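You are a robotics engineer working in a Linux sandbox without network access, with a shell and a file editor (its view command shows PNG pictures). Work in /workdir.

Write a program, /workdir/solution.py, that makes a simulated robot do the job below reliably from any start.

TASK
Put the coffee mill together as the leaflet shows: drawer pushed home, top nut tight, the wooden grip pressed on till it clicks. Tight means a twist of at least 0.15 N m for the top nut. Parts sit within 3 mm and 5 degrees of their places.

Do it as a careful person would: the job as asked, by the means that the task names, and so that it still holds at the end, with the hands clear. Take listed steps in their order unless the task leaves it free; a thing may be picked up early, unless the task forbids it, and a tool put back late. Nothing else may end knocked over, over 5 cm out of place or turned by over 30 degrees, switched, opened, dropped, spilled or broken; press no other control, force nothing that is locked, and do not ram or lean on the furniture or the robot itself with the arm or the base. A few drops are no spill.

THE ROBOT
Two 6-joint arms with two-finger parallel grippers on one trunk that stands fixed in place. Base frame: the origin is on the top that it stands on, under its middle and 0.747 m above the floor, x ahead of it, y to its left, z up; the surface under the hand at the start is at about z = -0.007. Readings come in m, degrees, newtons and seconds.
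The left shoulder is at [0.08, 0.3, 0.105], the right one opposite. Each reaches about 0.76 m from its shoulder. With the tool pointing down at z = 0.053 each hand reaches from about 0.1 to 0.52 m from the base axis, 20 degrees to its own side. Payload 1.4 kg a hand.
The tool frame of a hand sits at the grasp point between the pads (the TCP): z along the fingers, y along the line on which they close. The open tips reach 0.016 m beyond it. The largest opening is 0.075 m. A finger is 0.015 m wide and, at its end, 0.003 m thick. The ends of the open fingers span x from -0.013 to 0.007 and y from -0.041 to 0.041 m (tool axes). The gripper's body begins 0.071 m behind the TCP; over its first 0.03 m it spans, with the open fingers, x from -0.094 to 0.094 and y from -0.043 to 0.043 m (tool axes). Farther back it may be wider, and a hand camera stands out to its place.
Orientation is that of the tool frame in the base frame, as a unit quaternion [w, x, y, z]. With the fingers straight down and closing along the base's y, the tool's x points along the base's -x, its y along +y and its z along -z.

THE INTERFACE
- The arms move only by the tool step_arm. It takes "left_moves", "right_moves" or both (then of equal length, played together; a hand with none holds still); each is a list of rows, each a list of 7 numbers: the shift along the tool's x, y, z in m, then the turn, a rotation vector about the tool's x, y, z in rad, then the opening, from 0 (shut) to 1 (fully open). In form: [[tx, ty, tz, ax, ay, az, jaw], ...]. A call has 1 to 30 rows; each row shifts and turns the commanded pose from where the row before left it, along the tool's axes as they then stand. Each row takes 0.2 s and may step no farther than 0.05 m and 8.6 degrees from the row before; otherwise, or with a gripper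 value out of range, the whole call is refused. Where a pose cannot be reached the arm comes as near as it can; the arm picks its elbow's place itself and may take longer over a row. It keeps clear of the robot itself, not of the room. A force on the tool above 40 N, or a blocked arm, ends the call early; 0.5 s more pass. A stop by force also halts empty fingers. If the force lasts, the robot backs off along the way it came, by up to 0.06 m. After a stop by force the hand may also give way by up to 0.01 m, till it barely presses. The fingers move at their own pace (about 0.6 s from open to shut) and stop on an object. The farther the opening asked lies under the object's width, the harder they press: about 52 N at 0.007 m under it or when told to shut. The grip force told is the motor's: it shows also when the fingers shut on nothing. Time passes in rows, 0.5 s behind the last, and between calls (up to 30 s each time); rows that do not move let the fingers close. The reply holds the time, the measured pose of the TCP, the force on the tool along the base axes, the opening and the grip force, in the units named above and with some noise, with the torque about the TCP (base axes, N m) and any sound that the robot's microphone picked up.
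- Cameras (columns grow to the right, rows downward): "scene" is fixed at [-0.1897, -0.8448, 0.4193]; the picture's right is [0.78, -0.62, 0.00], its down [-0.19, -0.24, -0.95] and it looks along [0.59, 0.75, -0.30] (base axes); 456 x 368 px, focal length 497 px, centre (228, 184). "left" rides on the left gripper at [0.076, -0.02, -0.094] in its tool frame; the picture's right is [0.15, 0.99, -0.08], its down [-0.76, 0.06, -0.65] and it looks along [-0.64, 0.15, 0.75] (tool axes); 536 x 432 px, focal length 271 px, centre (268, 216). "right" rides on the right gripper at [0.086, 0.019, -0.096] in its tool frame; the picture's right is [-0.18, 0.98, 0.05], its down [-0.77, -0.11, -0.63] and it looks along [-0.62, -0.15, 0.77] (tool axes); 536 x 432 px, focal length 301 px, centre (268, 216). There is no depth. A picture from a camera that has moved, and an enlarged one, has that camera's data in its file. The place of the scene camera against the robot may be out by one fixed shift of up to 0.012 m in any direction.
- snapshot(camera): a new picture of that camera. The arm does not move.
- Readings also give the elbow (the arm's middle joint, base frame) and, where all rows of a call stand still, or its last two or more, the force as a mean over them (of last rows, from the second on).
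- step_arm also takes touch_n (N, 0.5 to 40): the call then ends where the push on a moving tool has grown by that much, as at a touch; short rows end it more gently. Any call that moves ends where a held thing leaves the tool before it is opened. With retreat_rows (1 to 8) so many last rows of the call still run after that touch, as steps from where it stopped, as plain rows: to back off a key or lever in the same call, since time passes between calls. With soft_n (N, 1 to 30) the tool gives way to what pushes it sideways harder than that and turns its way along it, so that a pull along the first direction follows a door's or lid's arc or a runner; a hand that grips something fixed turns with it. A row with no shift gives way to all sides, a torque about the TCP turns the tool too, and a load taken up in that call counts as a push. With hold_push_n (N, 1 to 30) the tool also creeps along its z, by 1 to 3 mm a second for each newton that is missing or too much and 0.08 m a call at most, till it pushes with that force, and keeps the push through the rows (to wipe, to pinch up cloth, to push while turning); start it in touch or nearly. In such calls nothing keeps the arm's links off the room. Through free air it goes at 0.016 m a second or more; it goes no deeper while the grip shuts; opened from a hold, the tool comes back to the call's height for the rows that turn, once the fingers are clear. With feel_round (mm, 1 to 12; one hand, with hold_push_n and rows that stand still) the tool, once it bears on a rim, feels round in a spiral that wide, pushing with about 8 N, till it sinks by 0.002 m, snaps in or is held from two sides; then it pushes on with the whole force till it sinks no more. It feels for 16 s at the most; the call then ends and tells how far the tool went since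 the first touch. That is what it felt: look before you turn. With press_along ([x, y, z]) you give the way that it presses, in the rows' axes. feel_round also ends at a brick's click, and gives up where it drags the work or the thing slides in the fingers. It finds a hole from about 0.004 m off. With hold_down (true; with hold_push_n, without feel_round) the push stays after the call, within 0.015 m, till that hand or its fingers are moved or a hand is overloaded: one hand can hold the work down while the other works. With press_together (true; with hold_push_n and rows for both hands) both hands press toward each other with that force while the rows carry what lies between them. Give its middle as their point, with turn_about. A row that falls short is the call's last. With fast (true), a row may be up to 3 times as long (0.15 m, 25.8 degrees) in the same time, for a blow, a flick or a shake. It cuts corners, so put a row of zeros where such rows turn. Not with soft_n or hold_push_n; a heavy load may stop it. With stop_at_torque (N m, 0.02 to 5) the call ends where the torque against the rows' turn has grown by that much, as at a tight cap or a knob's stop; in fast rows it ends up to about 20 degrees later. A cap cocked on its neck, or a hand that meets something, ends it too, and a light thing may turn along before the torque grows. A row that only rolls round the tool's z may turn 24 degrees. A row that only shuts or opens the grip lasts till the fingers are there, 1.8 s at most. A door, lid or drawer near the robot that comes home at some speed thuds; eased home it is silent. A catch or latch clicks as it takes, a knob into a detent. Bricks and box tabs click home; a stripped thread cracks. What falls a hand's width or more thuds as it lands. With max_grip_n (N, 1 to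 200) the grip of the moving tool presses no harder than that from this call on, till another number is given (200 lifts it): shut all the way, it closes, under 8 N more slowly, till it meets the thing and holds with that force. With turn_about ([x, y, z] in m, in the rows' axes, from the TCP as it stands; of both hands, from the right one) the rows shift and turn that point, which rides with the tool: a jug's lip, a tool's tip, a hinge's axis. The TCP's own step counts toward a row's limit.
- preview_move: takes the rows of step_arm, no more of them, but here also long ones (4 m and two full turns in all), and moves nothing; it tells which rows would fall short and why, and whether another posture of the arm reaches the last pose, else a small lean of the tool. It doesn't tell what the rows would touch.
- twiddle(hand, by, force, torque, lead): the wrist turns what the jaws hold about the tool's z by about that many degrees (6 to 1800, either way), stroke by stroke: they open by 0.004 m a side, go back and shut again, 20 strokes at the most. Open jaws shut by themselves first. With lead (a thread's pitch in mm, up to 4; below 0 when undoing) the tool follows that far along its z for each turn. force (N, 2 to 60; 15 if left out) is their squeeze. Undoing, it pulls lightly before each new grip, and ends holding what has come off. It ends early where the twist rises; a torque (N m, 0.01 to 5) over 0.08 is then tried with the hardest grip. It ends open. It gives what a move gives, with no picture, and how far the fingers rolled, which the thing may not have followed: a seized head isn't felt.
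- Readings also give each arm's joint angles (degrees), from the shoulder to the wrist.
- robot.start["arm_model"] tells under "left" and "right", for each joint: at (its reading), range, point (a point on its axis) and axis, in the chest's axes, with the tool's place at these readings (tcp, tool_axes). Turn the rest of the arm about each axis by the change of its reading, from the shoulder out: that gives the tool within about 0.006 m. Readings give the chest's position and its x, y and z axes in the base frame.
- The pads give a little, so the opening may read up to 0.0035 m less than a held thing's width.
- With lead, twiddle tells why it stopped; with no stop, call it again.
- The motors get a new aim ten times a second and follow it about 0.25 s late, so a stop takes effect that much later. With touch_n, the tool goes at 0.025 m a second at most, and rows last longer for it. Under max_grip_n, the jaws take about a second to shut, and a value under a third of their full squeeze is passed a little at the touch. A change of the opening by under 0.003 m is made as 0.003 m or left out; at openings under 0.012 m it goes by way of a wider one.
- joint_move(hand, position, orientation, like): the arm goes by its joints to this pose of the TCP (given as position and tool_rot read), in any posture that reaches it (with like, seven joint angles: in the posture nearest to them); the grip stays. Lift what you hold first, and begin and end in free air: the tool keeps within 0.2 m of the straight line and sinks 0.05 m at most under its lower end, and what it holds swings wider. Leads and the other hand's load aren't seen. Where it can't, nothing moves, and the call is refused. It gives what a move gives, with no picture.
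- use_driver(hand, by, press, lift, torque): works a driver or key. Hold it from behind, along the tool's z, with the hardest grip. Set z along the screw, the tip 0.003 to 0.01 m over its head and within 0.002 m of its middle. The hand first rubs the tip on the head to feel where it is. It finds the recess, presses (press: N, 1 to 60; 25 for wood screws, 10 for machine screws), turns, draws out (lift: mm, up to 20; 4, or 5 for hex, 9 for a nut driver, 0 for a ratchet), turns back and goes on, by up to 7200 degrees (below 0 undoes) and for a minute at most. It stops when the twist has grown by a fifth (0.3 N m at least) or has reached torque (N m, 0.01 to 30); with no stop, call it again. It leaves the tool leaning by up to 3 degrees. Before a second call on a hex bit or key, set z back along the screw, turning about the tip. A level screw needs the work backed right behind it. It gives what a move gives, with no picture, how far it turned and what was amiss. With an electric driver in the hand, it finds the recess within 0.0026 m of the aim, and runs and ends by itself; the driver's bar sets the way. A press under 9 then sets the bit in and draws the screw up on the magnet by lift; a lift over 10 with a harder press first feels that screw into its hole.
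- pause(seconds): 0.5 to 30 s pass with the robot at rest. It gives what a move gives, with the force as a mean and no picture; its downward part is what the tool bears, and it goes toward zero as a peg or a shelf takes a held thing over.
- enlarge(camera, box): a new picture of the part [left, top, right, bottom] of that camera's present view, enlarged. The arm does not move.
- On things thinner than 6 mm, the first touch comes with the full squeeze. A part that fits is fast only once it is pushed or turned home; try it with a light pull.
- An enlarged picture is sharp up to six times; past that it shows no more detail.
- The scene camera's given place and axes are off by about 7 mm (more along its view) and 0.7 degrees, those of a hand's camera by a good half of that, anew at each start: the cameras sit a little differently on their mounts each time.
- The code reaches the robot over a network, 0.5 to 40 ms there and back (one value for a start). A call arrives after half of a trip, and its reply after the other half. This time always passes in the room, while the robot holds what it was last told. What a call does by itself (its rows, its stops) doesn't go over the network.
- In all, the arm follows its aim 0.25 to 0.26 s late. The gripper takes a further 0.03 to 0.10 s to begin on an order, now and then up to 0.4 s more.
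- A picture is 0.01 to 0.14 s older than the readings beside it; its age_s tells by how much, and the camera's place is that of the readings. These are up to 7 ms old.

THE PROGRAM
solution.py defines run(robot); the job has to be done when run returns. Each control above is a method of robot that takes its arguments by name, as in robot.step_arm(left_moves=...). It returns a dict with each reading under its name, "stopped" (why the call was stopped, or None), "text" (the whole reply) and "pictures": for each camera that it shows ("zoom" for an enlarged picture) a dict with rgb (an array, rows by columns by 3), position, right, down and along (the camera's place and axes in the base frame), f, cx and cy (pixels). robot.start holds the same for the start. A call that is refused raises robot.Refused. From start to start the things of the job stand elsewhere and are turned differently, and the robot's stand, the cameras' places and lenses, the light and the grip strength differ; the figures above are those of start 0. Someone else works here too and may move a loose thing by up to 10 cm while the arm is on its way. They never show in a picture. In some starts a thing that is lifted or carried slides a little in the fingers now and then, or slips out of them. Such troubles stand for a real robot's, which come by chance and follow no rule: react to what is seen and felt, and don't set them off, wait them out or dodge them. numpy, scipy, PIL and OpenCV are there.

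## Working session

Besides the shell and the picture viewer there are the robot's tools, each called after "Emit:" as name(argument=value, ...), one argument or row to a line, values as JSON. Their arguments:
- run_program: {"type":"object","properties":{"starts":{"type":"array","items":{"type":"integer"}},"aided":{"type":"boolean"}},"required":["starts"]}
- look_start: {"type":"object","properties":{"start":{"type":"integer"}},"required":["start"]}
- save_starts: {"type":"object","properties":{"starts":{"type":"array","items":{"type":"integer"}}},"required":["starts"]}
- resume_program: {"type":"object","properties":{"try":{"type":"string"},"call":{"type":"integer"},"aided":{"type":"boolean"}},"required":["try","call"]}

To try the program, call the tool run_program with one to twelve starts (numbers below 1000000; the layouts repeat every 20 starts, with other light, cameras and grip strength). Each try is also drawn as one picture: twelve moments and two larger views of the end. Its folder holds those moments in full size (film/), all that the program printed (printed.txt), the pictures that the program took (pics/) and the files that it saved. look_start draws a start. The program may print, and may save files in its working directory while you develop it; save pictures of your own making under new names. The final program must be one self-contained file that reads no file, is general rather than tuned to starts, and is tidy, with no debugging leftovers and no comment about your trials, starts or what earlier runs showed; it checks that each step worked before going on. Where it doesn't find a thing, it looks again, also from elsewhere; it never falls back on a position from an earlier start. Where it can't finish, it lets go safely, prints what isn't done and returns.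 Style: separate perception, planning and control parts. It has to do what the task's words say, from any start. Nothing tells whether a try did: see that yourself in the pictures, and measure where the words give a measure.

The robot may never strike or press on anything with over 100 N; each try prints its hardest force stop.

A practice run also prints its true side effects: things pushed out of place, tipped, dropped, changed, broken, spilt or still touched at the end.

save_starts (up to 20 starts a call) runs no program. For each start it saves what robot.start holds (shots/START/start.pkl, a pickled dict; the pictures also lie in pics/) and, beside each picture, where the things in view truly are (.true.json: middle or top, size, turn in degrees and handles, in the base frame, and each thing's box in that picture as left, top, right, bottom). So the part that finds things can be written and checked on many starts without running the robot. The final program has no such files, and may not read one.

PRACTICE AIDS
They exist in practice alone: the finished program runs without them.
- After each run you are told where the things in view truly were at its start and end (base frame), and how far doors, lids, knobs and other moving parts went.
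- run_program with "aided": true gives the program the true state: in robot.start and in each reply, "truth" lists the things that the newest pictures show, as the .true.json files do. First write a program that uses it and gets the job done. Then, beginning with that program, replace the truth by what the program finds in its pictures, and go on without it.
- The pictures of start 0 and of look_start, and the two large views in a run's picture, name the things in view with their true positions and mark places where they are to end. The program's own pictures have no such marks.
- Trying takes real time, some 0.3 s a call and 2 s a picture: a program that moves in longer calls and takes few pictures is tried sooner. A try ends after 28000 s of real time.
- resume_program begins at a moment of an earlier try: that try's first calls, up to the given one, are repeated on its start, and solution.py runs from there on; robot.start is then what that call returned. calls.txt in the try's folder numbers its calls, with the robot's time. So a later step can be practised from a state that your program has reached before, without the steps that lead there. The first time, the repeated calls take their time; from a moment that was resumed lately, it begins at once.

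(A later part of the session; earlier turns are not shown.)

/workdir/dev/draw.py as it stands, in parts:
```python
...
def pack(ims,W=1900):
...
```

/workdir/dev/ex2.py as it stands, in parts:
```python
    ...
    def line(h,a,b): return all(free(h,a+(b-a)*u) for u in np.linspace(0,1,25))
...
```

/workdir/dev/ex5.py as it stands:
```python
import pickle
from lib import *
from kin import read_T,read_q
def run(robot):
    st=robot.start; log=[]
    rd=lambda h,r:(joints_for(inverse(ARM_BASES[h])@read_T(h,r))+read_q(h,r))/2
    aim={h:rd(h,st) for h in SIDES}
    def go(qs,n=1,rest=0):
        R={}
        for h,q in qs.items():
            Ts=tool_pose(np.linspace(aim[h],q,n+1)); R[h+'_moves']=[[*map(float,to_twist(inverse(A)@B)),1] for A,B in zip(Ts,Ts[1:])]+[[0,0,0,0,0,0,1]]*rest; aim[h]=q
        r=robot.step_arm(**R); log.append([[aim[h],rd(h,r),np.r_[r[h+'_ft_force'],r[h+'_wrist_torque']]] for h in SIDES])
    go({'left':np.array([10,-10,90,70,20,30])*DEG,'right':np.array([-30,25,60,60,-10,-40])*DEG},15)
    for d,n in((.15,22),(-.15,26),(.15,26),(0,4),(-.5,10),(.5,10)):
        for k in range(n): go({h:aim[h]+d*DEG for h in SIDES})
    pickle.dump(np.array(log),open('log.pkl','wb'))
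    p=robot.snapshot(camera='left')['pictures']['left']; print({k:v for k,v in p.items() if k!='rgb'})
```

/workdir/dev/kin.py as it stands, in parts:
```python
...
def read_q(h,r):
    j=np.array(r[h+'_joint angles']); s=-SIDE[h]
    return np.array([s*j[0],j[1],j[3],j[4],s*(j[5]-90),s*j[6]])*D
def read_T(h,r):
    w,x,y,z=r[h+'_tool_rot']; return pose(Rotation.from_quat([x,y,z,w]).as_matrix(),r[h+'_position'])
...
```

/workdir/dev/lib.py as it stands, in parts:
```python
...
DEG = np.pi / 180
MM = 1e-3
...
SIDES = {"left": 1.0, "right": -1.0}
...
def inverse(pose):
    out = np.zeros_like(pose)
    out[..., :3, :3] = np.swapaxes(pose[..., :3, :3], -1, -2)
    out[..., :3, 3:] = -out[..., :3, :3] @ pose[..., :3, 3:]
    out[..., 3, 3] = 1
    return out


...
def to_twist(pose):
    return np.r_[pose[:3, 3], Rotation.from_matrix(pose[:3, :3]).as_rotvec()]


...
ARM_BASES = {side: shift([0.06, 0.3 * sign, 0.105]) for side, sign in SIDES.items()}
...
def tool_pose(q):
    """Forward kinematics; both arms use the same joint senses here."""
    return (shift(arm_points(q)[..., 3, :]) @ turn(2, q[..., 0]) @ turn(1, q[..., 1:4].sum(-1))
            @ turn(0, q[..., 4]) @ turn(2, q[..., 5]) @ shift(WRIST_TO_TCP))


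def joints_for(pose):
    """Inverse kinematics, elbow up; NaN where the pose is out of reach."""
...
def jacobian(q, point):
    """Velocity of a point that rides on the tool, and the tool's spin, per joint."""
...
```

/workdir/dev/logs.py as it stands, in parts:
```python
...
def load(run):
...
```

View /workdir/tmp/m.png

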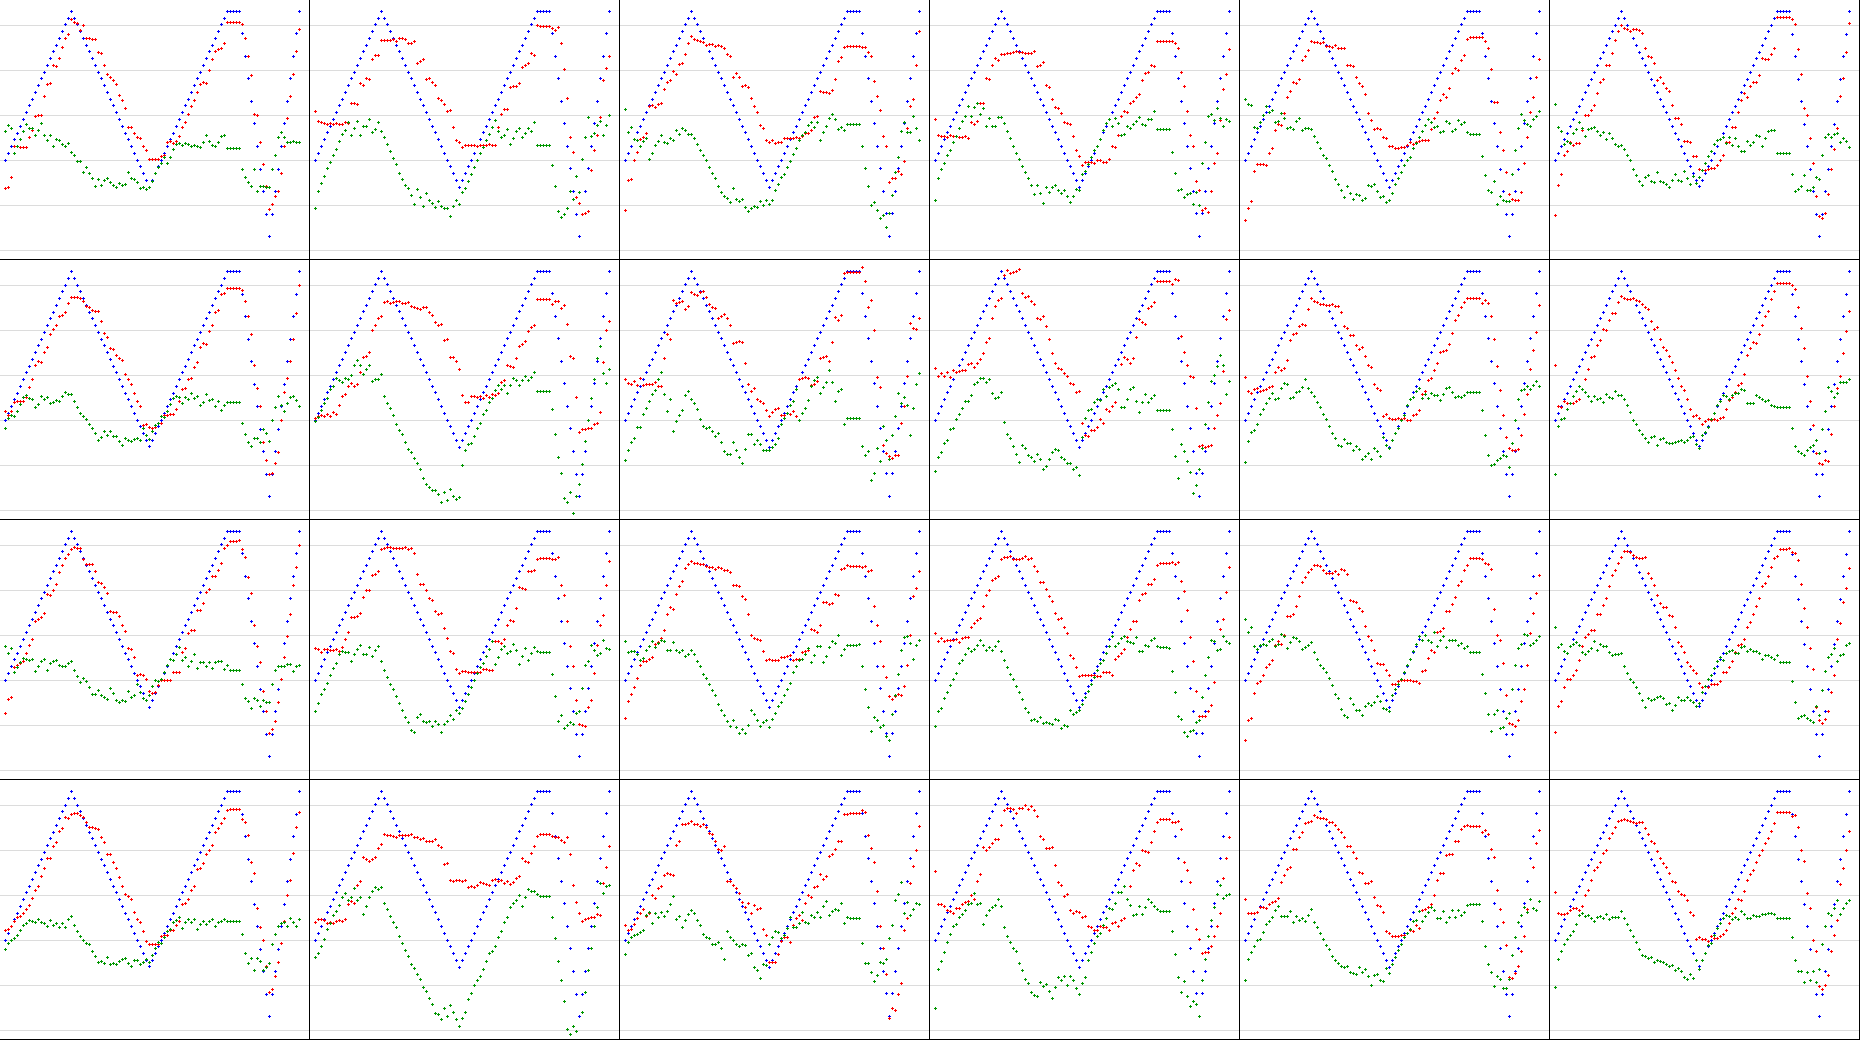

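```bash
cd /workdir && cat > tmp/g.py <<'E'
from logs import *
L=pickle.load(open(f'runs/010_start6/log.pkl','rb'))
np.set_printoptions(formatter={'float':lambda x:'%5.2f'%x})
for h in (0,1):
  for i in list(range(62,84)):
    a,r,f=L[i,h]; T=tool_pose(r); J=jacobian(r,T[:3,3])
    print(i,'dr',(r-L[i-1,h,1])/DEG,'lead',(a-r)/DEG,'tau',-J.T@f,'cart',(tool_pose(a)[:3,3]-T[:3,3])/MM)
E
./py tmp/g.py; sed -n 70,82p runs/010_start6/calls.txt | cut -c1-150
```

```text
62 dr [ 0.19  0.29  0.08  0.42  0.23  0.26] lead [ 0.30  0.49  0.84  0.54  0.82  0.18] tau [ 0.36  0.51  0.17 -0.20 -0.18  0.08] cart [-2.88 -1.30 -6.99]
63 dr [ 0.13  0.11  0.28  0.12  0.24  0.15] lead [ 0.32  0.54  0.72  0.57  0.73  0.18] tau [ 0.63  0.87  0.78  0.05 -0.41  0.12] cart [-2.67 -0.92 -6.57]
64 dr [ 0.16  0.01  0.04 -0.02  0.15 -0.07] lead [ 0.31  0.67  0.83  0.74  0.74  0.40] tau [ 0.61  0.57  0.46 -0.00 -0.33  0.12] cart [-3.28 -1.00 -7.99]
65 dr [ 0.18  0.48  0.55  0.20  0.27  0.23] lead [ 0.27  0.34  0.43  0.69  0.62  0.32] tau [ 0.27  0.22 -0.21 -0.33 -0.10  0.08] cart [-2.90 -0.81 -4.30]
66 dr [ 0.04  0.02 -0.02  0.04  0.13  0.09] lead [ 0.39  0.47  0.60  0.80  0.64  0.39] tau [ 0.29  0.33  0.72  0.43 -0.19  0.04] cart [-3.49 -0.39 -5.87]
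67 dr [-0.02 -0.00  0.01  0.09 -0.07 -0.00] lead [ 0.55  0.63  0.75  0.85  0.86  0.54] tau [ 0.33  0.55  0.60  0.18 -0.20  0.02] cart [-3.71 -0.17 -7.22]
68 dr [ 0.29  0.08 -0.02  0.05  0.20  0.17] lead [ 0.41  0.70  0.92  0.95  0.81  0.51] tau [ 0.62  0.71  0.63  0.09 -0.40  0.11] cart [-4.37 -0.91 -8.57]
69 dr [ 0.24  0.36  0.06  0.31  0.34  0.37] lead [ 0.33  0.49  1.01  0.79  0.62  0.30] tau [ 0.36  0.72  0.69  0.09 -0.26  0.10] cart [-4.52 -0.98 -7.94]
70 dr [ 0.18  0.05  0.25  0.17  0.10 -0.02] lead [ 0.30  0.59  0.90  0.77  0.68  0.47] tau [ 0.58  0.63  0.71  0.22 -0.38  0.09] cart [-3.97 -1.06 -7.75]
71 dr [ 0.06  0.04  0.38  0.02 -0.04 -0.01] lead [ 0.39  0.70  0.67  0.91  0.87  0.62] tau [ 0.36  0.55  0.80  0.33 -0.21  0.07] cart [-3.67 -1.00 -7.00]
72 dr [ 0.02  0.22  0.10  0.16  0.22  0.13] lead [ 0.53  0.63  0.72  0.90  0.80  0.65] tau [ 0.64  0.67  0.54  0.00 -0.38  0.15] cart [-3.97 -0.18 -6.93]
73 dr [ 0.12 -0.05  0.22 -0.02  0.11  0.13] lead [ 0.55  0.83  0.65  1.07  0.83  0.67] tau [ 0.44  0.80  0.87  0.19 -0.29  0.09] cart [-4.12 -0.20 -7.54]
74 dr [ 0.45  0.66  0.01  0.54  0.36  0.68] lead [ 0.25  0.31  0.79  0.68  0.62  0.14] tau [ 0.32  0.33  0.25 -0.00 -0.21  0.10] cart [-4.04 -1.41 -5.59]
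75 dr [ 0.00 -0.01  0.01  0.00  0.05  0.00] lead [ 0.25  0.32  0.78  0.67  0.57  0.13] tau [ 0.65  0.28  0.03 -0.19 -0.37  0.21] cart [-4.01 -1.27 -5.62]
76 dr [ 0.00  0.00  0.00  0.00  0.00  0.00] lead [ 0.25  0.32  0.78  0.67  0.57  0.13] tau [ 0.26  0.45  0.58  0.22 -0.19  0.08] cart [-4.01 -1.27 -5.62]
77 dr [ 0.00  0.00  0.00  0.00  0.00  0.00] lead [ 0.25  0.32  0.78  0.67  0.57  0.13] tau [ 0.47  0.34  0.22 -0.04 -0.26  0.15] cart [-4.01 -1.27 -5.62]
78 dr [ 0.00  0.00  0.00  0.00  0.00  0.00] lead [ 0.25  0.32  0.78  0.67  0.57  0.13] tau [ 0.30  0.43  0.51  0.16 -0.16  0.07] cart [-4.01 -1.27 -5.62]
79 dr [-0.04 -0.04 -0.03  0.01 -0.01 -0.04] lead [-0.21 -0.13  0.31  0.17  0.08 -0.33] tau [ 0.21  0.07  0.16  0.11 -0.13  0.03] cart [-1.70 -1.91 -1.04]
80 dr [-0.32 -0.05  0.01 -0.05 -0.08 -0.12] lead [-0.39 -0.58 -0.20 -0.29 -0.34 -0.71] tau [-0.09 -0.18 -0.01  0.12  0.05 -0.05] cart [ 0.36 -1.35  3.77]
81 dr [-0.40  0.06 -0.10 -0.11 -0.16 -0.56] lead [-0.49 -1.14 -0.60 -0.68 -0.68 -0.65] tau [-0.35 -0.54 -0.62 -0.20  0.25 -0.06] cart [ 1.76 -0.53  8.62]
82 dr [-0.40 -0.35 -0.09 -0.53 -0.46 -0.55] lead [-0.59 -1.28 -1.00 -0.65 -0.71 -0.60] tau [-0.27 -0.64 -0.82 -0.25  0.23 -0.09] cart [ 2.28 -0.81 11.54]
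83 dr [-0.89 -0.56 -0.55 -0.32 -0.74 -0.76] lead [-0.20 -1.22 -0.95 -0.84 -0.47 -0.34] tau [-0.51 -0.70 -0.88 -0.29  0.35 -0.10] cart [ 2.83  0.68 11.51]
62 dr [ 0.01  0.25 -0.16  0.56  0.05  0.04] lead [ 0.59  0.67  0.74  0.27  0.58  0.68] tau [ 0.74 -0.30 -1.32 -1.27 -0.25 -0.06] cart [-0.34  4.27 -10.24]
63 dr [ 0.27  0.06  0.02  0.15  0.18  0.19] lead [ 0.47  0.76  0.87  0.27  0.55  0.65] tau [ 0.10  0.29 -0.54 -0.75 -0.00 -0.02] cart [-1.00  3.60 -11.71]
64 dr [ 0.11  0.32  0.06 -0.04  0.15  0.42] lead [ 0.51  0.59  0.95  0.46  0.55  0.38] tau [ 0.50  0.47 -0.20 -0.49 -0.16  0.05] cart [-1.96  4.29 -11.10]
65 dr [ 0.33 -0.02  0.51 -0.07  0.26  0.17] lead [ 0.33  0.77  0.59  0.68  0.44  0.36] tau [-0.06  0.10 -0.08 -0.12  0.05  0.02] cart [-2.31  3.08 -10.66]
66 dr [ 0.09 -0.01  0.03  0.10  0.02  0.14] lead [ 0.39  0.93  0.72  0.73  0.57  0.37] tau [ 0.25  0.49 -0.09 -0.36 -0.09  0.02] cart [-2.57  3.35 -12.71]
67 dr [-0.02  0.21  0.03  0.47  0.03 -0.03] lead [ 0.56  0.88  0.83  0.41  0.70  0.55] tau [ 0.01 -0.23 -1.04 -0.98  0.05 -0.06] cart [-1.39  4.02 -12.39]
68 dr [ 0.28  0.26 -0.12  0.40  0.13  0.19] lead [ 0.44  0.77  1.10  0.16  0.72  0.51] tau [ 0.08  0.23 -0.41 -0.57  0.02  0.00] cart [-1.88  3.00 -12.65]
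69 dr [ 0.13  0.04  0.42 -0.07  0.25  0.20] lead [ 0.45  0.88  0.83  0.38  0.62  0.46] tau [ 0.40  0.73  0.89  0.58 -0.13  0.15] cart [-1.73  3.35 -12.23]
70 dr [ 0.30  0.07  0.56 -0.04  0.28  0.20] lead [ 0.30  0.96  0.42  0.57  0.49  0.41] tau [ 0.10  0.14 -0.65 -0.80 -0.00 -0.07] cart [-1.71  2.34 -10.73]
71 dr [ 0.04  0.23 -0.06  0.34  0.11  0.12] lead [ 0.42  0.88  0.63  0.38  0.53  0.44] tau [ 0.30 -0.06 -1.00 -1.06 -0.07 -0.05] cart [-1.38  3.08 -10.99]
72 dr [ 0.35  0.07  0.10  0.05  0.19  0.27] lead [ 0.22  0.95  0.68  0.48  0.50  0.32] tau [ 0.47 -0.03 -0.33 -0.33 -0.12  0.09] cart [-2.54  1.89 -11.97]
73 dr [ 0.04  0.05  0.94  0.09  0.10  0.17] lead [ 0.33  1.05 -0.11  0.54  0.55  0.30] tau [ 0.12  0.48  0.64  0.40 -0.02  0.11] cart [-0.25  1.51 -8.24]
74 dr [ 0.10  0.57  0.02  0.47  0.09  0.18] lead [ 0.38  0.63  0.02  0.22  0.61  0.27] tau [ 0.44 -1.10 -2.21 -1.72 -0.08 -0.13] cart [ 0.22  1.53 -5.24]
75 dr [ 0.00  0.00  0.00  0.00  0.00  0.00] lead [ 0.38  0.63  0.02  0.22  0.61  0.27] tau [ 0.69 -0.79 -1.48 -1.12 -0.22 -0.07] cart [ 0.22  1.53 -5.24]
76 dr [ 0.00  0.00  0.00  0.00  0.00  0.00] lead [ 0.38  0.63  0.02  0.22  0.61  0.27] tau [ 0.27 -0.62 -1.44 -1.18 -0.03 -0.08] cart [ 0.22  1.53 -5.24]
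77 dr [ 0.00  0.00  0.00  0.00  0.00  0.00] lead [ 0.38  0.63  0.02  0.22  0.61  0.27] tau [ 0.10 -0.55 -1.43 -1.23  0.01 -0.08] cart [ 0.22  1.53 -5.24]
78 dr [ 0.00  0.00  0.00  0.00  0.00  0.00] lead [ 0.38  0.63  0.02  0.22  0.61  0.27] tau [ 0.63 -0.12 -1.01 -1.00 -0.19 -0.03] cart [ 0.22  1.53 -5.24]
79 dr [-0.04 -0.10  0.11 -0.06 -0.10 -0.03] lead [-0.08  0.23 -0.58 -0.22  0.21 -0.20] tau [-0.15 -0.13 -0.39 -0.39  0.02 -0.04] cart [ 2.02 -2.57  1.85]
80 dr [-0.25  0.06 -0.30  0.10  0.06 -0.10] lead [-0.33 -0.33 -0.78 -0.81 -0.35 -0.60] tau [-0.19 -1.79 -2.39 -1.54  0.09 -0.19] cart [ 3.99 -4.32  8.16]
81 dr [-0.32  0.01 -0.57 -0.01 -0.07 -0.40] lead [-0.50 -0.84 -0.71 -1.30 -0.79 -0.69] tau [-0.52 -1.37 -1.74 -1.11  0.17 -0.21] cart [ 4.79 -5.07 12.63]
82 dr [-0.41 -0.16  0.15 -1.25 -0.28 -0.45] lead [-0.60 -1.18 -1.35 -0.55 -1.00 -0.74] tau [-0.24 -0.55  0.16  0.46  0.04 -0.02] cart [ 3.16 -4.46 18.15]
83 dr [-0.69  0.06 -0.67 -0.34 -0.52 -0.45] lead [-0.41 -1.74 -1.18 -0.71 -0.98 -0.79] tau [-0.22 -1.82 -1.35 -0.40  0.05 -0.14] cart [ 3.06 -2.79 22.12]
70 55.1 s step_arm
71 56.1 s step_arm
72 56.8 s step_arm
73 57.5 s step_arm
74 58.2 s step_arm
75 59.1 s step_arm
76 59.9 s step_arm
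77 60.6 s step_arm
78 61.3 s step_arm
79 62.0 s step_arm
80 62.7 s step_arm
81 63.5 s step_arm
82 64.2 s step_arm
```

```bash
cd /workdir && sed -i 's/def go(qs,n=1,rest=0)/def go(qs,n=1,rest=2)/; /robot.snapshot/d' dev/ex5.py
```

```text
(no output)
```

Emit:
run_program(
  starts=[6],
  aided=true,
)

```text
start 6: the program ran to its end; ended at 114 s after 99 calls; force stops 0; side effects: none; picture: runs/011_start6/film.png
truly, at the start (base frame, m): mill body middle [0.405, -0.061, 0.05], turned 104.0 degrees; mill drawer middle [0.291, 0.072, 0.016], turned 104.0 degrees; burr shaft middle [0.437, -0.176, 0.074], turned -90.0 degrees; ring burr middle [0.29, -0.121, 0.009], turned 105.0 degrees; copper hopper middle [0.425, 0.227, 0.029], turned 52.0 degrees; hopper lid middle [0.427, 0.08, 0.01], turned -22.0 degrees; thrust collar middle [0.228, -0.128, 0.004], turned -95.0 degrees; crank middle [0.354, -0.302, 0.013], turned -141.0 degrees; top nut middle [0.199, -0.227, 0.008], turned 174.0 degrees; crank grip middle [0.128, -0.162, 0.011], turned -174.0 degrees; tube cap middle [0.397, 0.321, 0.007], turned -55.0 degrees; tube cap middle [0.301, 0.371, 0.007], turned -130.0 degrees; burr holder middle [0.437, -0.176, 0.011], turned -82.0 degrees; tube cap middle [0.394, 0.44, 0.007], turned -88.0 degrees; tube cap middle [0.329, 0.438, 0.007], turned -88.0 degrees; tube cap middle [0.469, 0.464, 0.007], turned -58.0 degrees
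truly, at the end (base frame, m): mill body middle [0.405, -0.061, 0.05], turned 104.0 degrees; mill drawer middle [0.291, 0.072, 0.016], turned 104.0 degrees; burr shaft middle [0.437, -0.176, 0.074], turned -90.0 degrees; ring burr middle [0.29, -0.121, 0.009], turned 105.0 degrees; copper hopper middle [0.425, 0.227, 0.029], turned 52.0 degrees; hopper lid middle [0.427, 0.08, 0.01], turned -22.0 degrees; thrust collar middle [0.228, -0.128, 0.004], turned -95.0 degrees; crank middle [0.354, -0.302, 0.013], turned -141.0 degrees; top nut middle [0.199, -0.227, 0.008], turned 174.0 degrees; crank grip middle [0.128, -0.162, 0.011], turned -174.0 degrees; scrap tray middle [0.45, -0.607, 0.016], turned -108.0 degrees; tube cap middle [0.397, 0.321, 0.007], turned -55.0 degrees; tube cap middle [0.301, 0.371, 0.007], turned -130.0 degrees; tube cap middle [0.329, 0.438, 0.007], turned -88.0 degrees; tube cap middle [0.394, 0.44, 0.007], turned -88.0 degrees; tube cap middle [0.217, 0.402, 0.007], turned -45.0 degrees
```

```bash
cd /workdir && cat > tmp/g.py <<'E'
from logs import *
import draw
ims=[]
for s in (6,):
    L=pickle.load(open(f'runs/011_start{s}/log.pkl','rb'))
    for h in range(2):
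        for j in range(6):
            a=L[:,h,0,j]/DEG; r=L[:,h,1,j]/DEG; im=np.full((260,310,3),255,np.uint8); a0=a[0]
            for y in range(-3,5): cv2.line(im,(0,int(160-y*45)),(310,int(160-y*45)),(220,220,220))
            for arr,c in((a-a0,(0,0,255)),(r-a0,(255,0,0)),(a-r,(0,150,0))):
                for i,v in enumerate(arr): cv2.circle(im,(5+3*i,int(160-v*45)),1,c,-1)
            im[:,-1]=0; im[-1]=0; ims.append(im)
        print(s,h,'up',(L[18:23,h,0]-L[18:23,h,1]).mean(0)/DEG,'down',(L[44:49,h,0]-L[44:49,h,1]).mean(0)/DEG,'big up',(L[-1,h,0]-L[-1,h,1])/DEG,'first',(L[0,h,0]-L[0,h,1])/DEG)
cv2.imwrite('tmp/m.png',draw.pack(ims)[...,::-1])
E
./py tmp/g.py
```

```text
6 0 up [0.22 0.58 0.74 0.6  0.71 0.34] down [-0.52 -0.93 -1.04 -0.63 -0.71 -0.38] big up [0.33 0.78 0.56 0.64 0.92 0.36] first [ 0.64 -0.88  0.79 -0.64  1.13  0.68]
6 1 up [0.51 0.85 0.19 0.48 0.7  0.54] down [-0.41 -1.33 -0.3  -0.49 -0.7  -0.62] big up [0.51 1.11 0.96 0.71 1.03 0.8 ] first [-0.03 -0.03 -0.98 -0.85 -0.45 -0.4 ]
```

View /workdir/tmp/m.png

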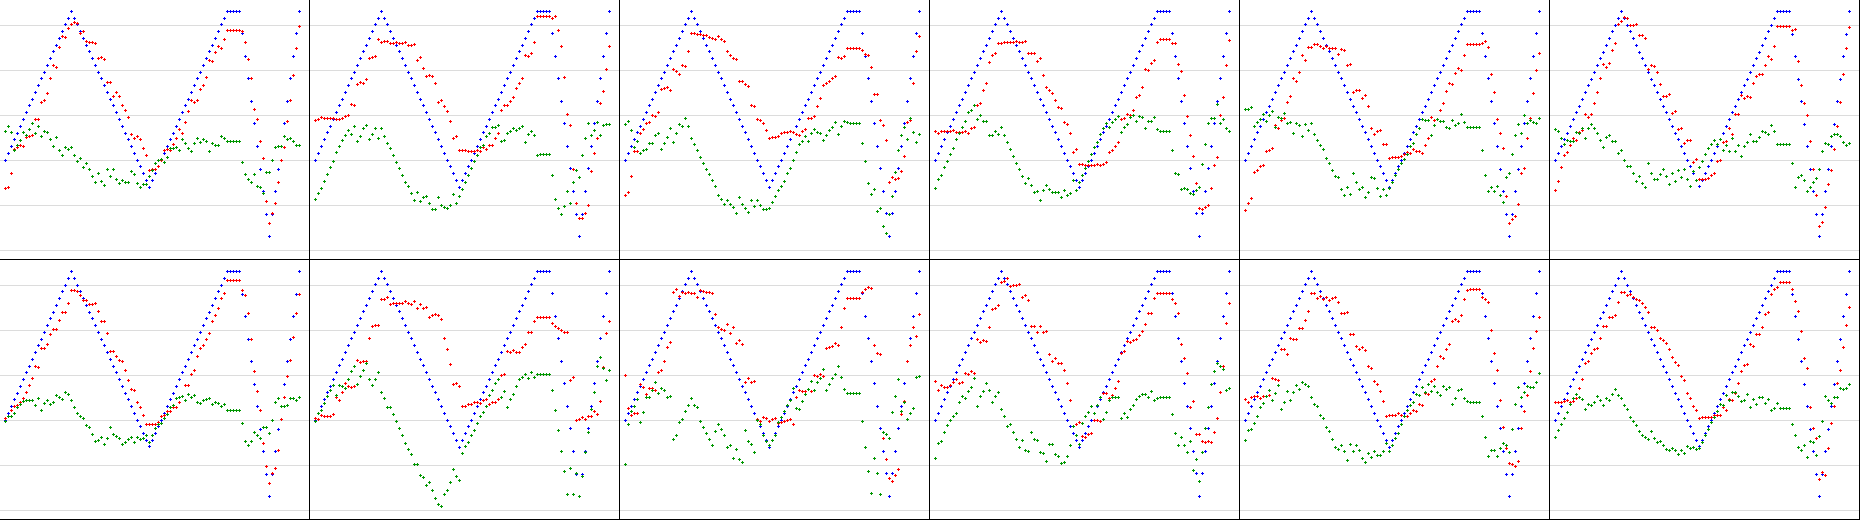

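```bash
cd /workdir && cat > tmp/g.py <<'E'
from logs import *
Ls=[pickle.load(open(f'runs/{r}/log.pkl','rb')) for r in ('010_start6','011_start6','010_start13')]
np.set_printoptions(formatter={'float':lambda x:'%3.0f'%(x*100)})
for h in (0,1):
  for j in range(6):
    for L in Ls: print(h,j,(np.diff(L[:,h,1,j])/DEG)[np.r_[10:22,36:48,60:74]])
E
./py tmp/g.py
```

```text
0 0 [  3  -1  42  27   2  41  -2  17  25  19   9  33 -11 -24 -11 -18 -41  -2 -13  -8  -2 -17 -11 -19  18  19  13  16  18   4  -2  29  24  18   6   2  12  45]
0 0 [ -1  39   3  17  32  29  -3  43  25  -3  21  10   9  -8 -21 -10 -15 -39  -9   4  -6 -21 -15 -32  26  23  -3   3  25   8  19  37  -2  20  14  -5  19  21]
0 0 [  3   4  11  41  -2  12  11  27  16  16   8  11   1 -11 -20 -13 -37  -3 -19 -39   2  -2  -9 -27  34   5  -0  45   1  15  24   6  29   2  13  16  32   7]
0 1 [ -4  45  -1  -1  47  -5  15  -1  43  10  -2  35 -44   1  -9  -6 -27  -5 -10 -14   1 -37 -29  -4  40  29  11   1  48   2  -0   8  36   5   4  22  -5  66]
0 1 [  4  22  -2  48   5  -4   9  47   3   2  37  -6 -17   1  -2 -15 -42   4 -12 -12 -21 -39   4 -31  11  51  11   1   9   9  19  11  10  51  -2   8  24  58]
0 1 [ 15  35  -0   3   7  34  16  -0  34   2   5  49 -13 -19  -4 -26  -7   3 -34 -22 -29  -5 -35  -9  -1  -3   9  31   9  -1  28  46  -3  -2  41   0   1  24]
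0 2 [  6   2  31  16   5  19  -6  23   2  19  24  15  10 -10 -19   3  -6 -22 -19 -13 -28  -6 -27  -5  -1   8  28   4  55  -2   1  -2   6  25  38  10  22   1]
0 2 [ 10  50   3   1  -5  46  -5  -6  20  -3  33  41  -1 -50  -0  -7  -4 -42  -2 -28  -4  -7 -15 -17  24  -2   6  21  18  30   5   4   7   5  41  -1   4  17]
0 2 [  5   9  17  35  16  -4  33  19  10  28  11   6   0  -1 -23  -6 -32 -48  -6  -3  -1 -24 -20   1   3  46  -2  -5  16  50   1  -5   3  20  -3  58   3   7]
0 3 [ -5  37  -6   7  39   2  54  -2  33  14  -3  13 -49  -5 -26 -18  -4 -10 -20  -2  -2 -27 -31 -12  26  42  12  -2  20   4   9   5  31  17   2  16  -2  54]
0 3 [ -6  12   2  48   6  28  15  47  15   5  23   0 -25  -7  -7 -15 -16  -3 -31  -4 -19 -43   7 -33   7  52   3   7  -1  11  28   4  17  40  -1  16   5  41]
0 3 [  1  22  10   6   5  25  26  10  22   5   4  38 -17 -14 -12 -26 -13   3 -20 -15 -49  -7 -19 -21   8   6  10  26  18  17   1  46  15   2  18   2  10  31]
0 4 [ 13  -3  27  37  13  21  -4   9  42   9  15  19 -25 -13  -5 -18 -44 -14 -20   1  -2 -17  -2 -19   0  23  24  15  27  13  -7  20  34  10  -4  22  11  36]
0 4 [ -7  18   3  37  12  41  -7  19  40 -12  30  -1   5   1 -20   7 -24 -48 -14   7   4 -31  -0 -31  17  47  -7   3  20  15  28  18  -2  25  10  -4  32  26]
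0 4 [  9  -5  19  41   1   5  17  22  33   9  12   7  -0 -15  -5 -35 -21 -10 -22 -29  -2   0 -12 -12  25  19  -6  46   0   7  39   1  16  14  27   9  26  11]
0 5 [  0  12  12  26  24   7  31   1  26  29  20  13 -10  -7 -31 -30   0 -14 -36   0  -3 -31   0 -29  34  26  15  -7  23   9  -0  17  37  -2  -1  13  13  68]
0 5 [ -7   5  24  26  31  30  -7  10  29  16  41   7  -1   4 -41   3 -39   2 -33   6   1 -49   7 -45   0  41  -7   5  -3  32  15   5   1  18  20  -7  29  44]
0 5 [  7  10  -1  36   1  20  15  27  24  13  14  13  -1 -18  -0 -25 -33 -10 -13 -23  -9  -9  -7 -22  16   2  12  27  11  19  17  18  28   7  14  20  20   5]
1 0 [  8  -2  21  11  29  11  11  18   4   5  21  13 -14  -5  -7 -29 -11 -13 -20 -17 -12 -42   3  -7  19   1  27  11  33   9  -2  28  13  30   4  35   4  10]
1 0 [ -2  43  -1   8  24  11   0  20  18  -0  20  28 -10 -10  -2 -20 -22 -19  -3 -27 -12 -17 -20  -1   1  23   9  30  19   7  14  13  28  13  16  22  10  28]
1 0 [  8  22  19  21   2  26   9  25   6  23  -1   9 -14 -21 -19 -18  -4  -7 -29 -14  -7 -20 -22  -7  10  20   8  38   3   9  22   7  12  29   8  13  10  19]
1 1 [ 18   7  -7   4  26  34   3   7  50  11  14   4  -1 -10  -8 -15  -6   3 -37   2 -39   0  -9 -18   4  25   6  32  -2  -1  21  26   4   7  23   7   5  57]
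1 1 [ -7  -2   4  56  -4   3  -0  50  28   1   1  58   1 -22   4   3  -3  -9 -43 -23 -34 -44   1  -6   6  55   2  51  -2   4  -4  -1  11   8  25   0  26   9]
1 1 [ 32   7  -4  40   9  52  -3  -4   2   4  20  10  -6  -0   0   4 -13  -5 -39   4 -39  -1   2  -0  -4   2  -6   4  -7   5   9   5  38  -5  -3  21  15  21]
1 2 [ -9   1  62  53 -11  86  -6   1   3 -17   6  32   2   2  -2 -48 -46 -15   8 -26  -4  -4 -15 -13  -3 -16   2   6  51   3   3 -12  42  56  -6  10  94   2]
1 2 [ 40   4  19  32  11 111   7 -15   9  -2   1  -1 -35   6  -9 -85   8  -9   3 -84  -6   9  -3  -7   4  -3  35  -1   5  -5  63   0   3   7  -4  39  42  23]
1 2 [ 24   3  26   4  -2  -3  67   9  39  -1   2   5  -6 -11 -20 -11   8 -21  16  -9   3 -46 -13 -60  18  -4  21   4  26 -11   5  44   6  11  18  -1  59   2]
1 3 [ 14   4 -10  10   7  14  25   8  45  26  13   4 -22 -30 -30 -23 -12  -1  -9  -6 -16  -2 -19   3  30  56  15  -4  -7  10  47  40  -7  -4  34   5   9  47]
1 3 [ -2   8  -6  76  -6   3  -1  30  41   2   6  52   4 -53 -15   7 -10   0 -17 -28 -38 -57   5   4  16  62   4  22  -1   5   1   9   9  16  23  -0  35  11]
1 3 [  2  13  -9  40  14  60  -5   5   9  10   1  31 -20   1   2 -40 -38  -7 -24   5 -36  -6   3  -1  -8  14   3  43  28  37  14  -4  33  -1  -3  23  24  20]
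1 4 [ 12  -6   4  17  45  14   2  14   6  -4  36  24 -24  -8   5 -21 -21  -3 -39  -7  -5 -58   4  -8  24   5  18  15  26   2   3  13  25  28  11  19  10   9]
1 4 [ -2  69  -1 -11  36  -4   0  25  -1  19  19  41 -27  -6   4  -7 -35  -5 -29  -5 -16 -24 -33   2  -2  29   4  30  22  -5  21  10  53   4  -3  13  34  22]
1 4 [  7  37  14  15   4  41  -0  25  11  21   3   1 -14 -31  -3 -22   1   5 -37 -17  -2 -13 -44  -4   5   6  21  33  16  -1  40   3   0  29  -1  28   7   0]
1 5 [ 23  27   3  24  12  23  -2  23  17  -0  23  15  -7 -13 -13 -19 -17 -17  -9 -21 -20 -17   2  -5  15   4  19  42  17  14  -3  19  20  20  12  27  17  18]
1 5 [  4  17   9   1  24  25   0  20   1   4  29  22  -7 -13 -18 -11  -7 -24  -8 -29 -12 -17 -10 -18  24  27  13   3  43  -3  27  -0  15  28   5  41  11   3]
1 5 [ 11  22  22   7  11  19   7  27  10  14  14   2 -11 -11 -18  -4 -19  -8  -2 -11 -26  -6 -54   5  20  -3  21  23  15   9  17  17  10  15  12  15  18  24]
```

```bash
cd /workdir && cat > dev/ex5.py <<'E'
import pickle
from lib import *
from kin import read_T,read_q
def run(robot):
    st=robot.start; log={}
    rd=lambda h,r:(joints_for(inverse(ARM_BASES[h])@read_T(h,r))+read_q(h,r))/2
    aim={h:rd(h,st) for h in SIDES}
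    Q={'left':np.array([-40,5,85,75,10,30])*DEG,'right':np.array([-30,25,60,60,-10,-40])*DEG}
    def go(offs,tag,rest=0):
        R={}
        for h in SIDES:
            qs=Q[h]+np.array(offs)*DEG if offs is not None else np.linspace(aim[h],Q[h],16)[1:]
            Ts=tool_pose(np.vstack([aim[h],qs])); R[h+'_moves']=[[*map(float,to_twist(inverse(A)@B)),1] for A,B in zip(Ts,Ts[1:])]+[[0,0,0,0,0,0,1]]*rest; aim[h]=qs[-1]
        r=robot.step_arm(**R); log.setdefault(tag,[]).append([[(aim[h]-Q[h])/DEG,(rd(h,r)-Q[h])/DEG,(np.r_[r[h+'_position'],0,0,r['t']]-np.r_[(ARM_BASES[h]@tool_pose(Q[h]))[:3,3],0,0,0])] for h in SIDES])
    o=np.ones(6); d=np.array([.42,.9,.85,.75,.75,.5])
    go(None,'go'); go([-2*o],'go'); go([-o,0*o],'tiny')
    for k in range(10): go([o*k*.002],'tiny')
    for k in range(36): go([o*k*.04],'slow')
    go([-2*o],'go');go([-o,0*o],'go'); go([-d],'pulse')
    for k in range(30): go([o*(k*.05-.2),-d],'pulse')
    rng=np.random.default_rng(0)
    for k in range(10):
        go([rng.normal(size=6)*1.5],'go'); go([(d+a)*(-1)**i for i,a in enumerate(np.linspace(1.2,-.2,20))]+[0*o],'dither')
    for k in range(10):
        go([-1.5*o,-3*o,-4*o],'go'); go([-3*o,-2*o,-o,0*o],'run',1)
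    pickle.dump(log,open('log.pkl','wb'))
E
cat > tmp/g.py <<'E'
from logs import *
log=pickle.load(open(f'runs/012_start6/log.pkl','rb'))
np.set_printoptions(formatter={'float':lambda x:'%3.0f'%(x*100)})
for tag in('tiny','slow','pulse'):
  L=np.array(log[tag]); print(tag,np.diff(L[:,0,2,5]))
  for h in (0,1):
    for j in range(6): print(h,j,np.diff(L[:,h,1,j]))
np.set_printoptions(formatter={'float':lambda x:'%5.2f'%(x)})
for tag in('dither','run'):
  L=np.array(log[tag])
  for h in (0,1): print(tag,h,L[:,h,1].mean(0),L[:,h,1].std(0),L[:,h,2,:3].mean(0)/MM,L[:,h,2,:3].std(0)/MM)
E
```

```text
(no output)
```

Emit:
run_program(
  starts=[6],
  aided=true,
)

```text
start 6: the program crashed; ended at 39 s after 50 calls; force stops 0; side effects: none; picture: runs/012_start6/film.png
truly, at the start (base frame, m): mill body middle [0.405, -0.061, 0.05], turned 104.0 degrees; mill drawer middle [0.291, 0.072, 0.016], turned 104.0 degrees; burr shaft middle [0.437, -0.176, 0.074], turned -90.0 degrees; ring burr middle [0.29, -0.121, 0.009], turned 105.0 degrees; copper hopper middle [0.425, 0.227, 0.029], turned 52.0 degrees; hopper lid middle [0.427, 0.08, 0.01], turned -22.0 degrees; thrust collar middle [0.228, -0.128, 0.004], turned -95.0 degrees; crank middle [0.354, -0.302, 0.013], turned -141.0 degrees; top nut middle [0.199, -0.227, 0.008], turned 174.0 degrees; crank grip middle [0.128, -0.162, 0.011], turned -174.0 degrees; tube cap middle [0.397, 0.321, 0.007], turned -55.0 degrees; tube cap middle [0.301, 0.371, 0.007], turned -130.0 degrees; burr holder middle [0.437, -0.176, 0.011], turned -82.0 degrees; tube cap middle [0.394, 0.44, 0.007], turned -88.0 degrees; tube cap middle [0.329, 0.438, 0.007], turned -88.0 degrees; tube cap middle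 [0.469, 0.464, 0.007], turned -58.0 degrees
truly, at the end (base frame, m): mill body middle [0.405, -0.061, 0.05], turned 104.0 degrees; mill drawer middle [0.291, 0.072, 0.016], turned 104.0 degrees; burr shaft middle [0.437, -0.176, 0.074], turned -90.0 degrees; ring burr middle [0.29, -0.121, 0.009], turned 105.0 degrees; copper hopper middle [0.425, 0.227, 0.029], turned 52.0 degrees; hopper lid middle [0.427, 0.08, 0.01], turned -22.0 degrees; thrust collar middle [0.228, -0.128, 0.004], turned -95.0 degrees; crank middle [0.354, -0.302, 0.013], turned -141.0 degrees; top nut middle [0.199, -0.227, 0.008], turned 174.0 degrees; crank grip middle [0.128, -0.162, 0.011], turned -174.0 degrees; scrap tray middle [0.45, -0.607, 0.016], turned -108.0 degrees; tube cap middle [0.397, 0.321, 0.007], turned -55.0 degrees; tube cap middle [0.301, 0.371, 0.007], turned -130.0 degrees; tube cap middle [0.217, 0.402, 0.007], turned -45.0 degrees; burr holder middle [0.437, -0.176, 0.011], turned -82.0 degrees; leaflet middle [0.627, -0.018, 0.123], turned -88.0 degrees
Traceback (most recent call last):
  File "/workdir/dev/ex5.py", line 19, in run
    go([-2*o],'go');go([-o,0*o],'go'); go([-d],'pulse')
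    ~~^^^^^^^^^^^^^
  File "/workdir/dev/ex5.py", line 14, in go
    r=robot.step_arm(**R); log.setdefault(tag,[]).append([[(aim[h]-Q[h])/DEG,(rd(h,r)-Q[h])/DEG,(np.r_[r[h+'_position'],0,0,r['t']]-np.r_[(ARM_BASES[h]@tool_pose(Q[h]))[:3,3],0,0,0])] for h in SIDES])
Refused: row 1 steps farther than a row can; nothing moved
```

```bash
cd /workdir && ./py tmp/g.py
```

```text
Traceback (most recent call last):
  File "/workdir/tmp/g.py", line 2, in <module>
    log=pickle.load(open(f'runs/012_start6/log.pkl','rb'))
                    ~~~~^^^^^^^^^^^^^^^^^^^^^^^^^^^^^^^^^
FileNotFoundError: [Errno 2] No such file or directory: 'runs/012_start6/log.pkl'
```

```bash
cd /workdir && sed -i 's/o=np.ones(6); d=np.array(\[.42,.9,.85,.75,.75,.5\])/o=np.array([1,1,-1,1,1,1.]); d=o*[.42,.9,.85,.75,.75,.5]/; s/size=6)\*1.5\]/size=6)*.9]/; s/go(\[rng.normal(size=6)\*.9\],/go([rng.normal(size=6)*1.5,0*o],/' dev/ex5.py; sed -i s/012_/013_/ tmp/g.py
```

```text
(no output)
```

Emit:
run_program(
  starts=[6],
  aided=true,
)

```text
start 6: the program crashed; ended at 70 s after 84 calls; force stops 0; side effects: none; picture: runs/013_start6/film.png
truly, at the start (base frame, m): mill body middle [0.405, -0.061, 0.05], turned 104.0 degrees; mill drawer middle [0.291, 0.072, 0.016], turned 104.0 degrees; burr shaft middle [0.437, -0.176, 0.074], turned -90.0 degrees; ring burr middle [0.29, -0.121, 0.009], turned 105.0 degrees; copper hopper middle [0.425, 0.227, 0.029], turned 52.0 degrees; hopper lid middle [0.427, 0.08, 0.01], turned -22.0 degrees; thrust collar middle [0.228, -0.128, 0.004], turned -95.0 degrees; crank middle [0.354, -0.302, 0.013], turned -141.0 degrees; top nut middle [0.199, -0.227, 0.008], turned 174.0 degrees; crank grip middle [0.128, -0.162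, 0.011], turned -174.0 degrees; tube cap middle [0.397, 0.321, 0.007], turned -55.0 degrees; tube cap middle [0.301, 0.371, 0.007], turned -130.0 degrees; burr holder middle [0.437, -0.176, 0.011], turned -82.0 degrees; tube cap middle [0.394, 0.44, 0.007], turned -88.0 degrees; tube cap middle [0.329, 0.438, 0.007], turned -88.0 degrees; tube cap middle [0.469, 0.464, 0.007], turned -58.0 degrees
truly, at the end (base frame, m): mill body middle [0.405, -0.061, 0.05], turned 104.0 degrees; mill drawer middle [0.291, 0.072, 0.016], turned 104.0 degrees; burr shaft middle [0.437, -0.176, 0.074], turned -90.0 degrees; ring burr middle [0.29, -0.121, 0.009], turned 105.0 degrees; copper hopper middle [0.425, 0.227, 0.029], turned 52.0 degrees; hopper lid middle [0.427, 0.08, 0.01], turned -22.0 degrees; thrust collar middle [0.228, -0.128, 0.004], turned -95.0 degrees; crank middle [0.354, -0.302, 0.013], turned -141.0 degrees; top nut middle [0.199, -0.227, 0.008], turned 174.0 degrees; crank grip middle [0.128, -0.162, 0.011], turned -174.0 degrees; scrap tray middle [0.45, -0.607, 0.016], turned -108.0 degrees; tube cap middle [0.397, 0.321, 0.007], turned -55.0 degrees; tube cap middle [0.301, 0.371, 0.007], turned -130.0 degrees; burr holder middle [0.437, -0.176, 0.011], turned -82.0 degrees; tube cap middle [0.217, 0.402, 0.007], turned -45.0 degrees; leaflet middle [0.627, -0.018, 0.123], turned -88.0 degrees
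Traceback (most recent call last):
  File "/workdir/dev/ex5.py", line 23, in run
    go([rng.normal(size=6)*1.5,0*o],'go'); go([(d+a)*(-1)**i for i,a in enumerate(np.linspace(1.2,-.2,20))]+[0*o],'dither')
                                           ~~^^^^^^^^^^^^^^^^^^^^^^^^^^^^^^^^^^^^^^^^^^^^^^^^^^^^^^^^^^^^^^^^^^^^^^^^^^^^^^
  File "/workdir/dev/ex5.py", line 14, in go
    r=robot.step_arm(**R); log.setdefault(tag,[]).append([[(aim[h]-Q[h])/DEG,(rd(h,r)-Q[h])/DEG,(np.r_[r[h+'_position'],0,0,r['t']]-np.r_[(ARM_BASES[h]@tool_pose(Q[h]))[:3,3],0,0,0])] for h in SIDES])
Refused: row 2 steps farther than a row can; nothing moved
```

```bash
cd /workdir && ./py tmp/g.py
```

```text
Traceback (most recent call last):
  File "/workdir/tmp/g.py", line 2, in <module>
    log=pickle.load(open(f'runs/013_start6/log.pkl','rb'))
                    ~~~~^^^^^^^^^^^^^^^^^^^^^^^^^^^^^^^^^
FileNotFoundError: [Errno 2] No such file or directory: 'runs/013_start6/log.pkl'
```

```bash
cd /workdir && sed -i "s/r=robot.step_arm(\*\*R)/r=robot.step_arm(**R,fast=tag=='dither')/; s/(d+a)\*(-1)/(d+a*o)*(-1)/" dev/ex5.py; sed -i s/013_/014_/ tmp/g.py
```

```text
(no output)
```

Emit:
run_program(
  starts=[6],
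  aided=true,
)

```text
start 6: the program ran to its end; ended at 152 s after 122 calls; force stops 0; side effects: none; picture: runs/014_start6/film.png
truly, at the start (base frame, m): mill body middle [0.405, -0.061, 0.05], turned 104.0 degrees; mill drawer middle [0.291, 0.072, 0.016], turned 104.0 degrees; burr shaft middle [0.437, -0.176, 0.074], turned -90.0 degrees; ring burr middle [0.29, -0.121, 0.009], turned 105.0 degrees; copper hopper middle [0.425, 0.227, 0.029], turned 52.0 degrees; hopper lid middle [0.427, 0.08, 0.01], turned -22.0 degrees; thrust collar middle [0.228, -0.128, 0.004], turned -95.0 degrees; crank middle [0.354, -0.302, 0.013], turned -141.0 degrees; top nut middle [0.199, -0.227, 0.008], turned 174.0 degrees; crank grip middle [0.128, -0.162, 0.011], turned -174.0 degrees; tube cap middle [0.397, 0.321, 0.007], turned -55.0 degrees; tube cap middle [0.301, 0.371, 0.007], turned -130.0 degrees; burr holder middle [0.437, -0.176, 0.011], turned -82.0 degrees; tube cap middle [0.394, 0.44, 0.007], turned -88.0 degrees; tube cap middle [0.329, 0.438, 0.007], turned -88.0 degrees; tube cap middle [0.469, 0.464, 0.007], turned -58.0 degrees
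truly, at the end (base frame, m): mill body middle [0.405, -0.061, 0.05], turned 104.0 degrees; mill drawer middle [0.291, 0.072, 0.016], turned 104.0 degrees; burr shaft middle [0.437, -0.176, 0.074], turned -90.0 degrees; ring burr middle [0.29, -0.121, 0.009], turned 105.0 degrees; copper hopper middle [0.425, 0.227, 0.029], turned 52.0 degrees; hopper lid middle [0.427, 0.08, 0.01], turned -22.0 degrees; thrust collar middle [0.228, -0.128, 0.004], turned -95.0 degrees; crank middle [0.354, -0.302, 0.013], turned -141.0 degrees; top nut middle [0.199, -0.227, 0.008], turned 174.0 degrees; crank grip middle [0.128, -0.162, 0.011], turned -174.0 degrees; scrap tray middle [0.45, -0.607, 0.016], turned -108.0 degrees; tube cap middle [0.397, 0.321, 0.007], turned -55.0 degrees; tube cap middle [0.301, 0.371, 0.007], turned -130.0 degrees; burr holder middle [0.437, -0.176, 0.011], turned -82.0 degrees; tube cap middle [0.217, 0.402, 0.007], turned -45.0 degrees; leaflet middle [0.647, -0.833, 0.123], turned -86.0 degrees
```

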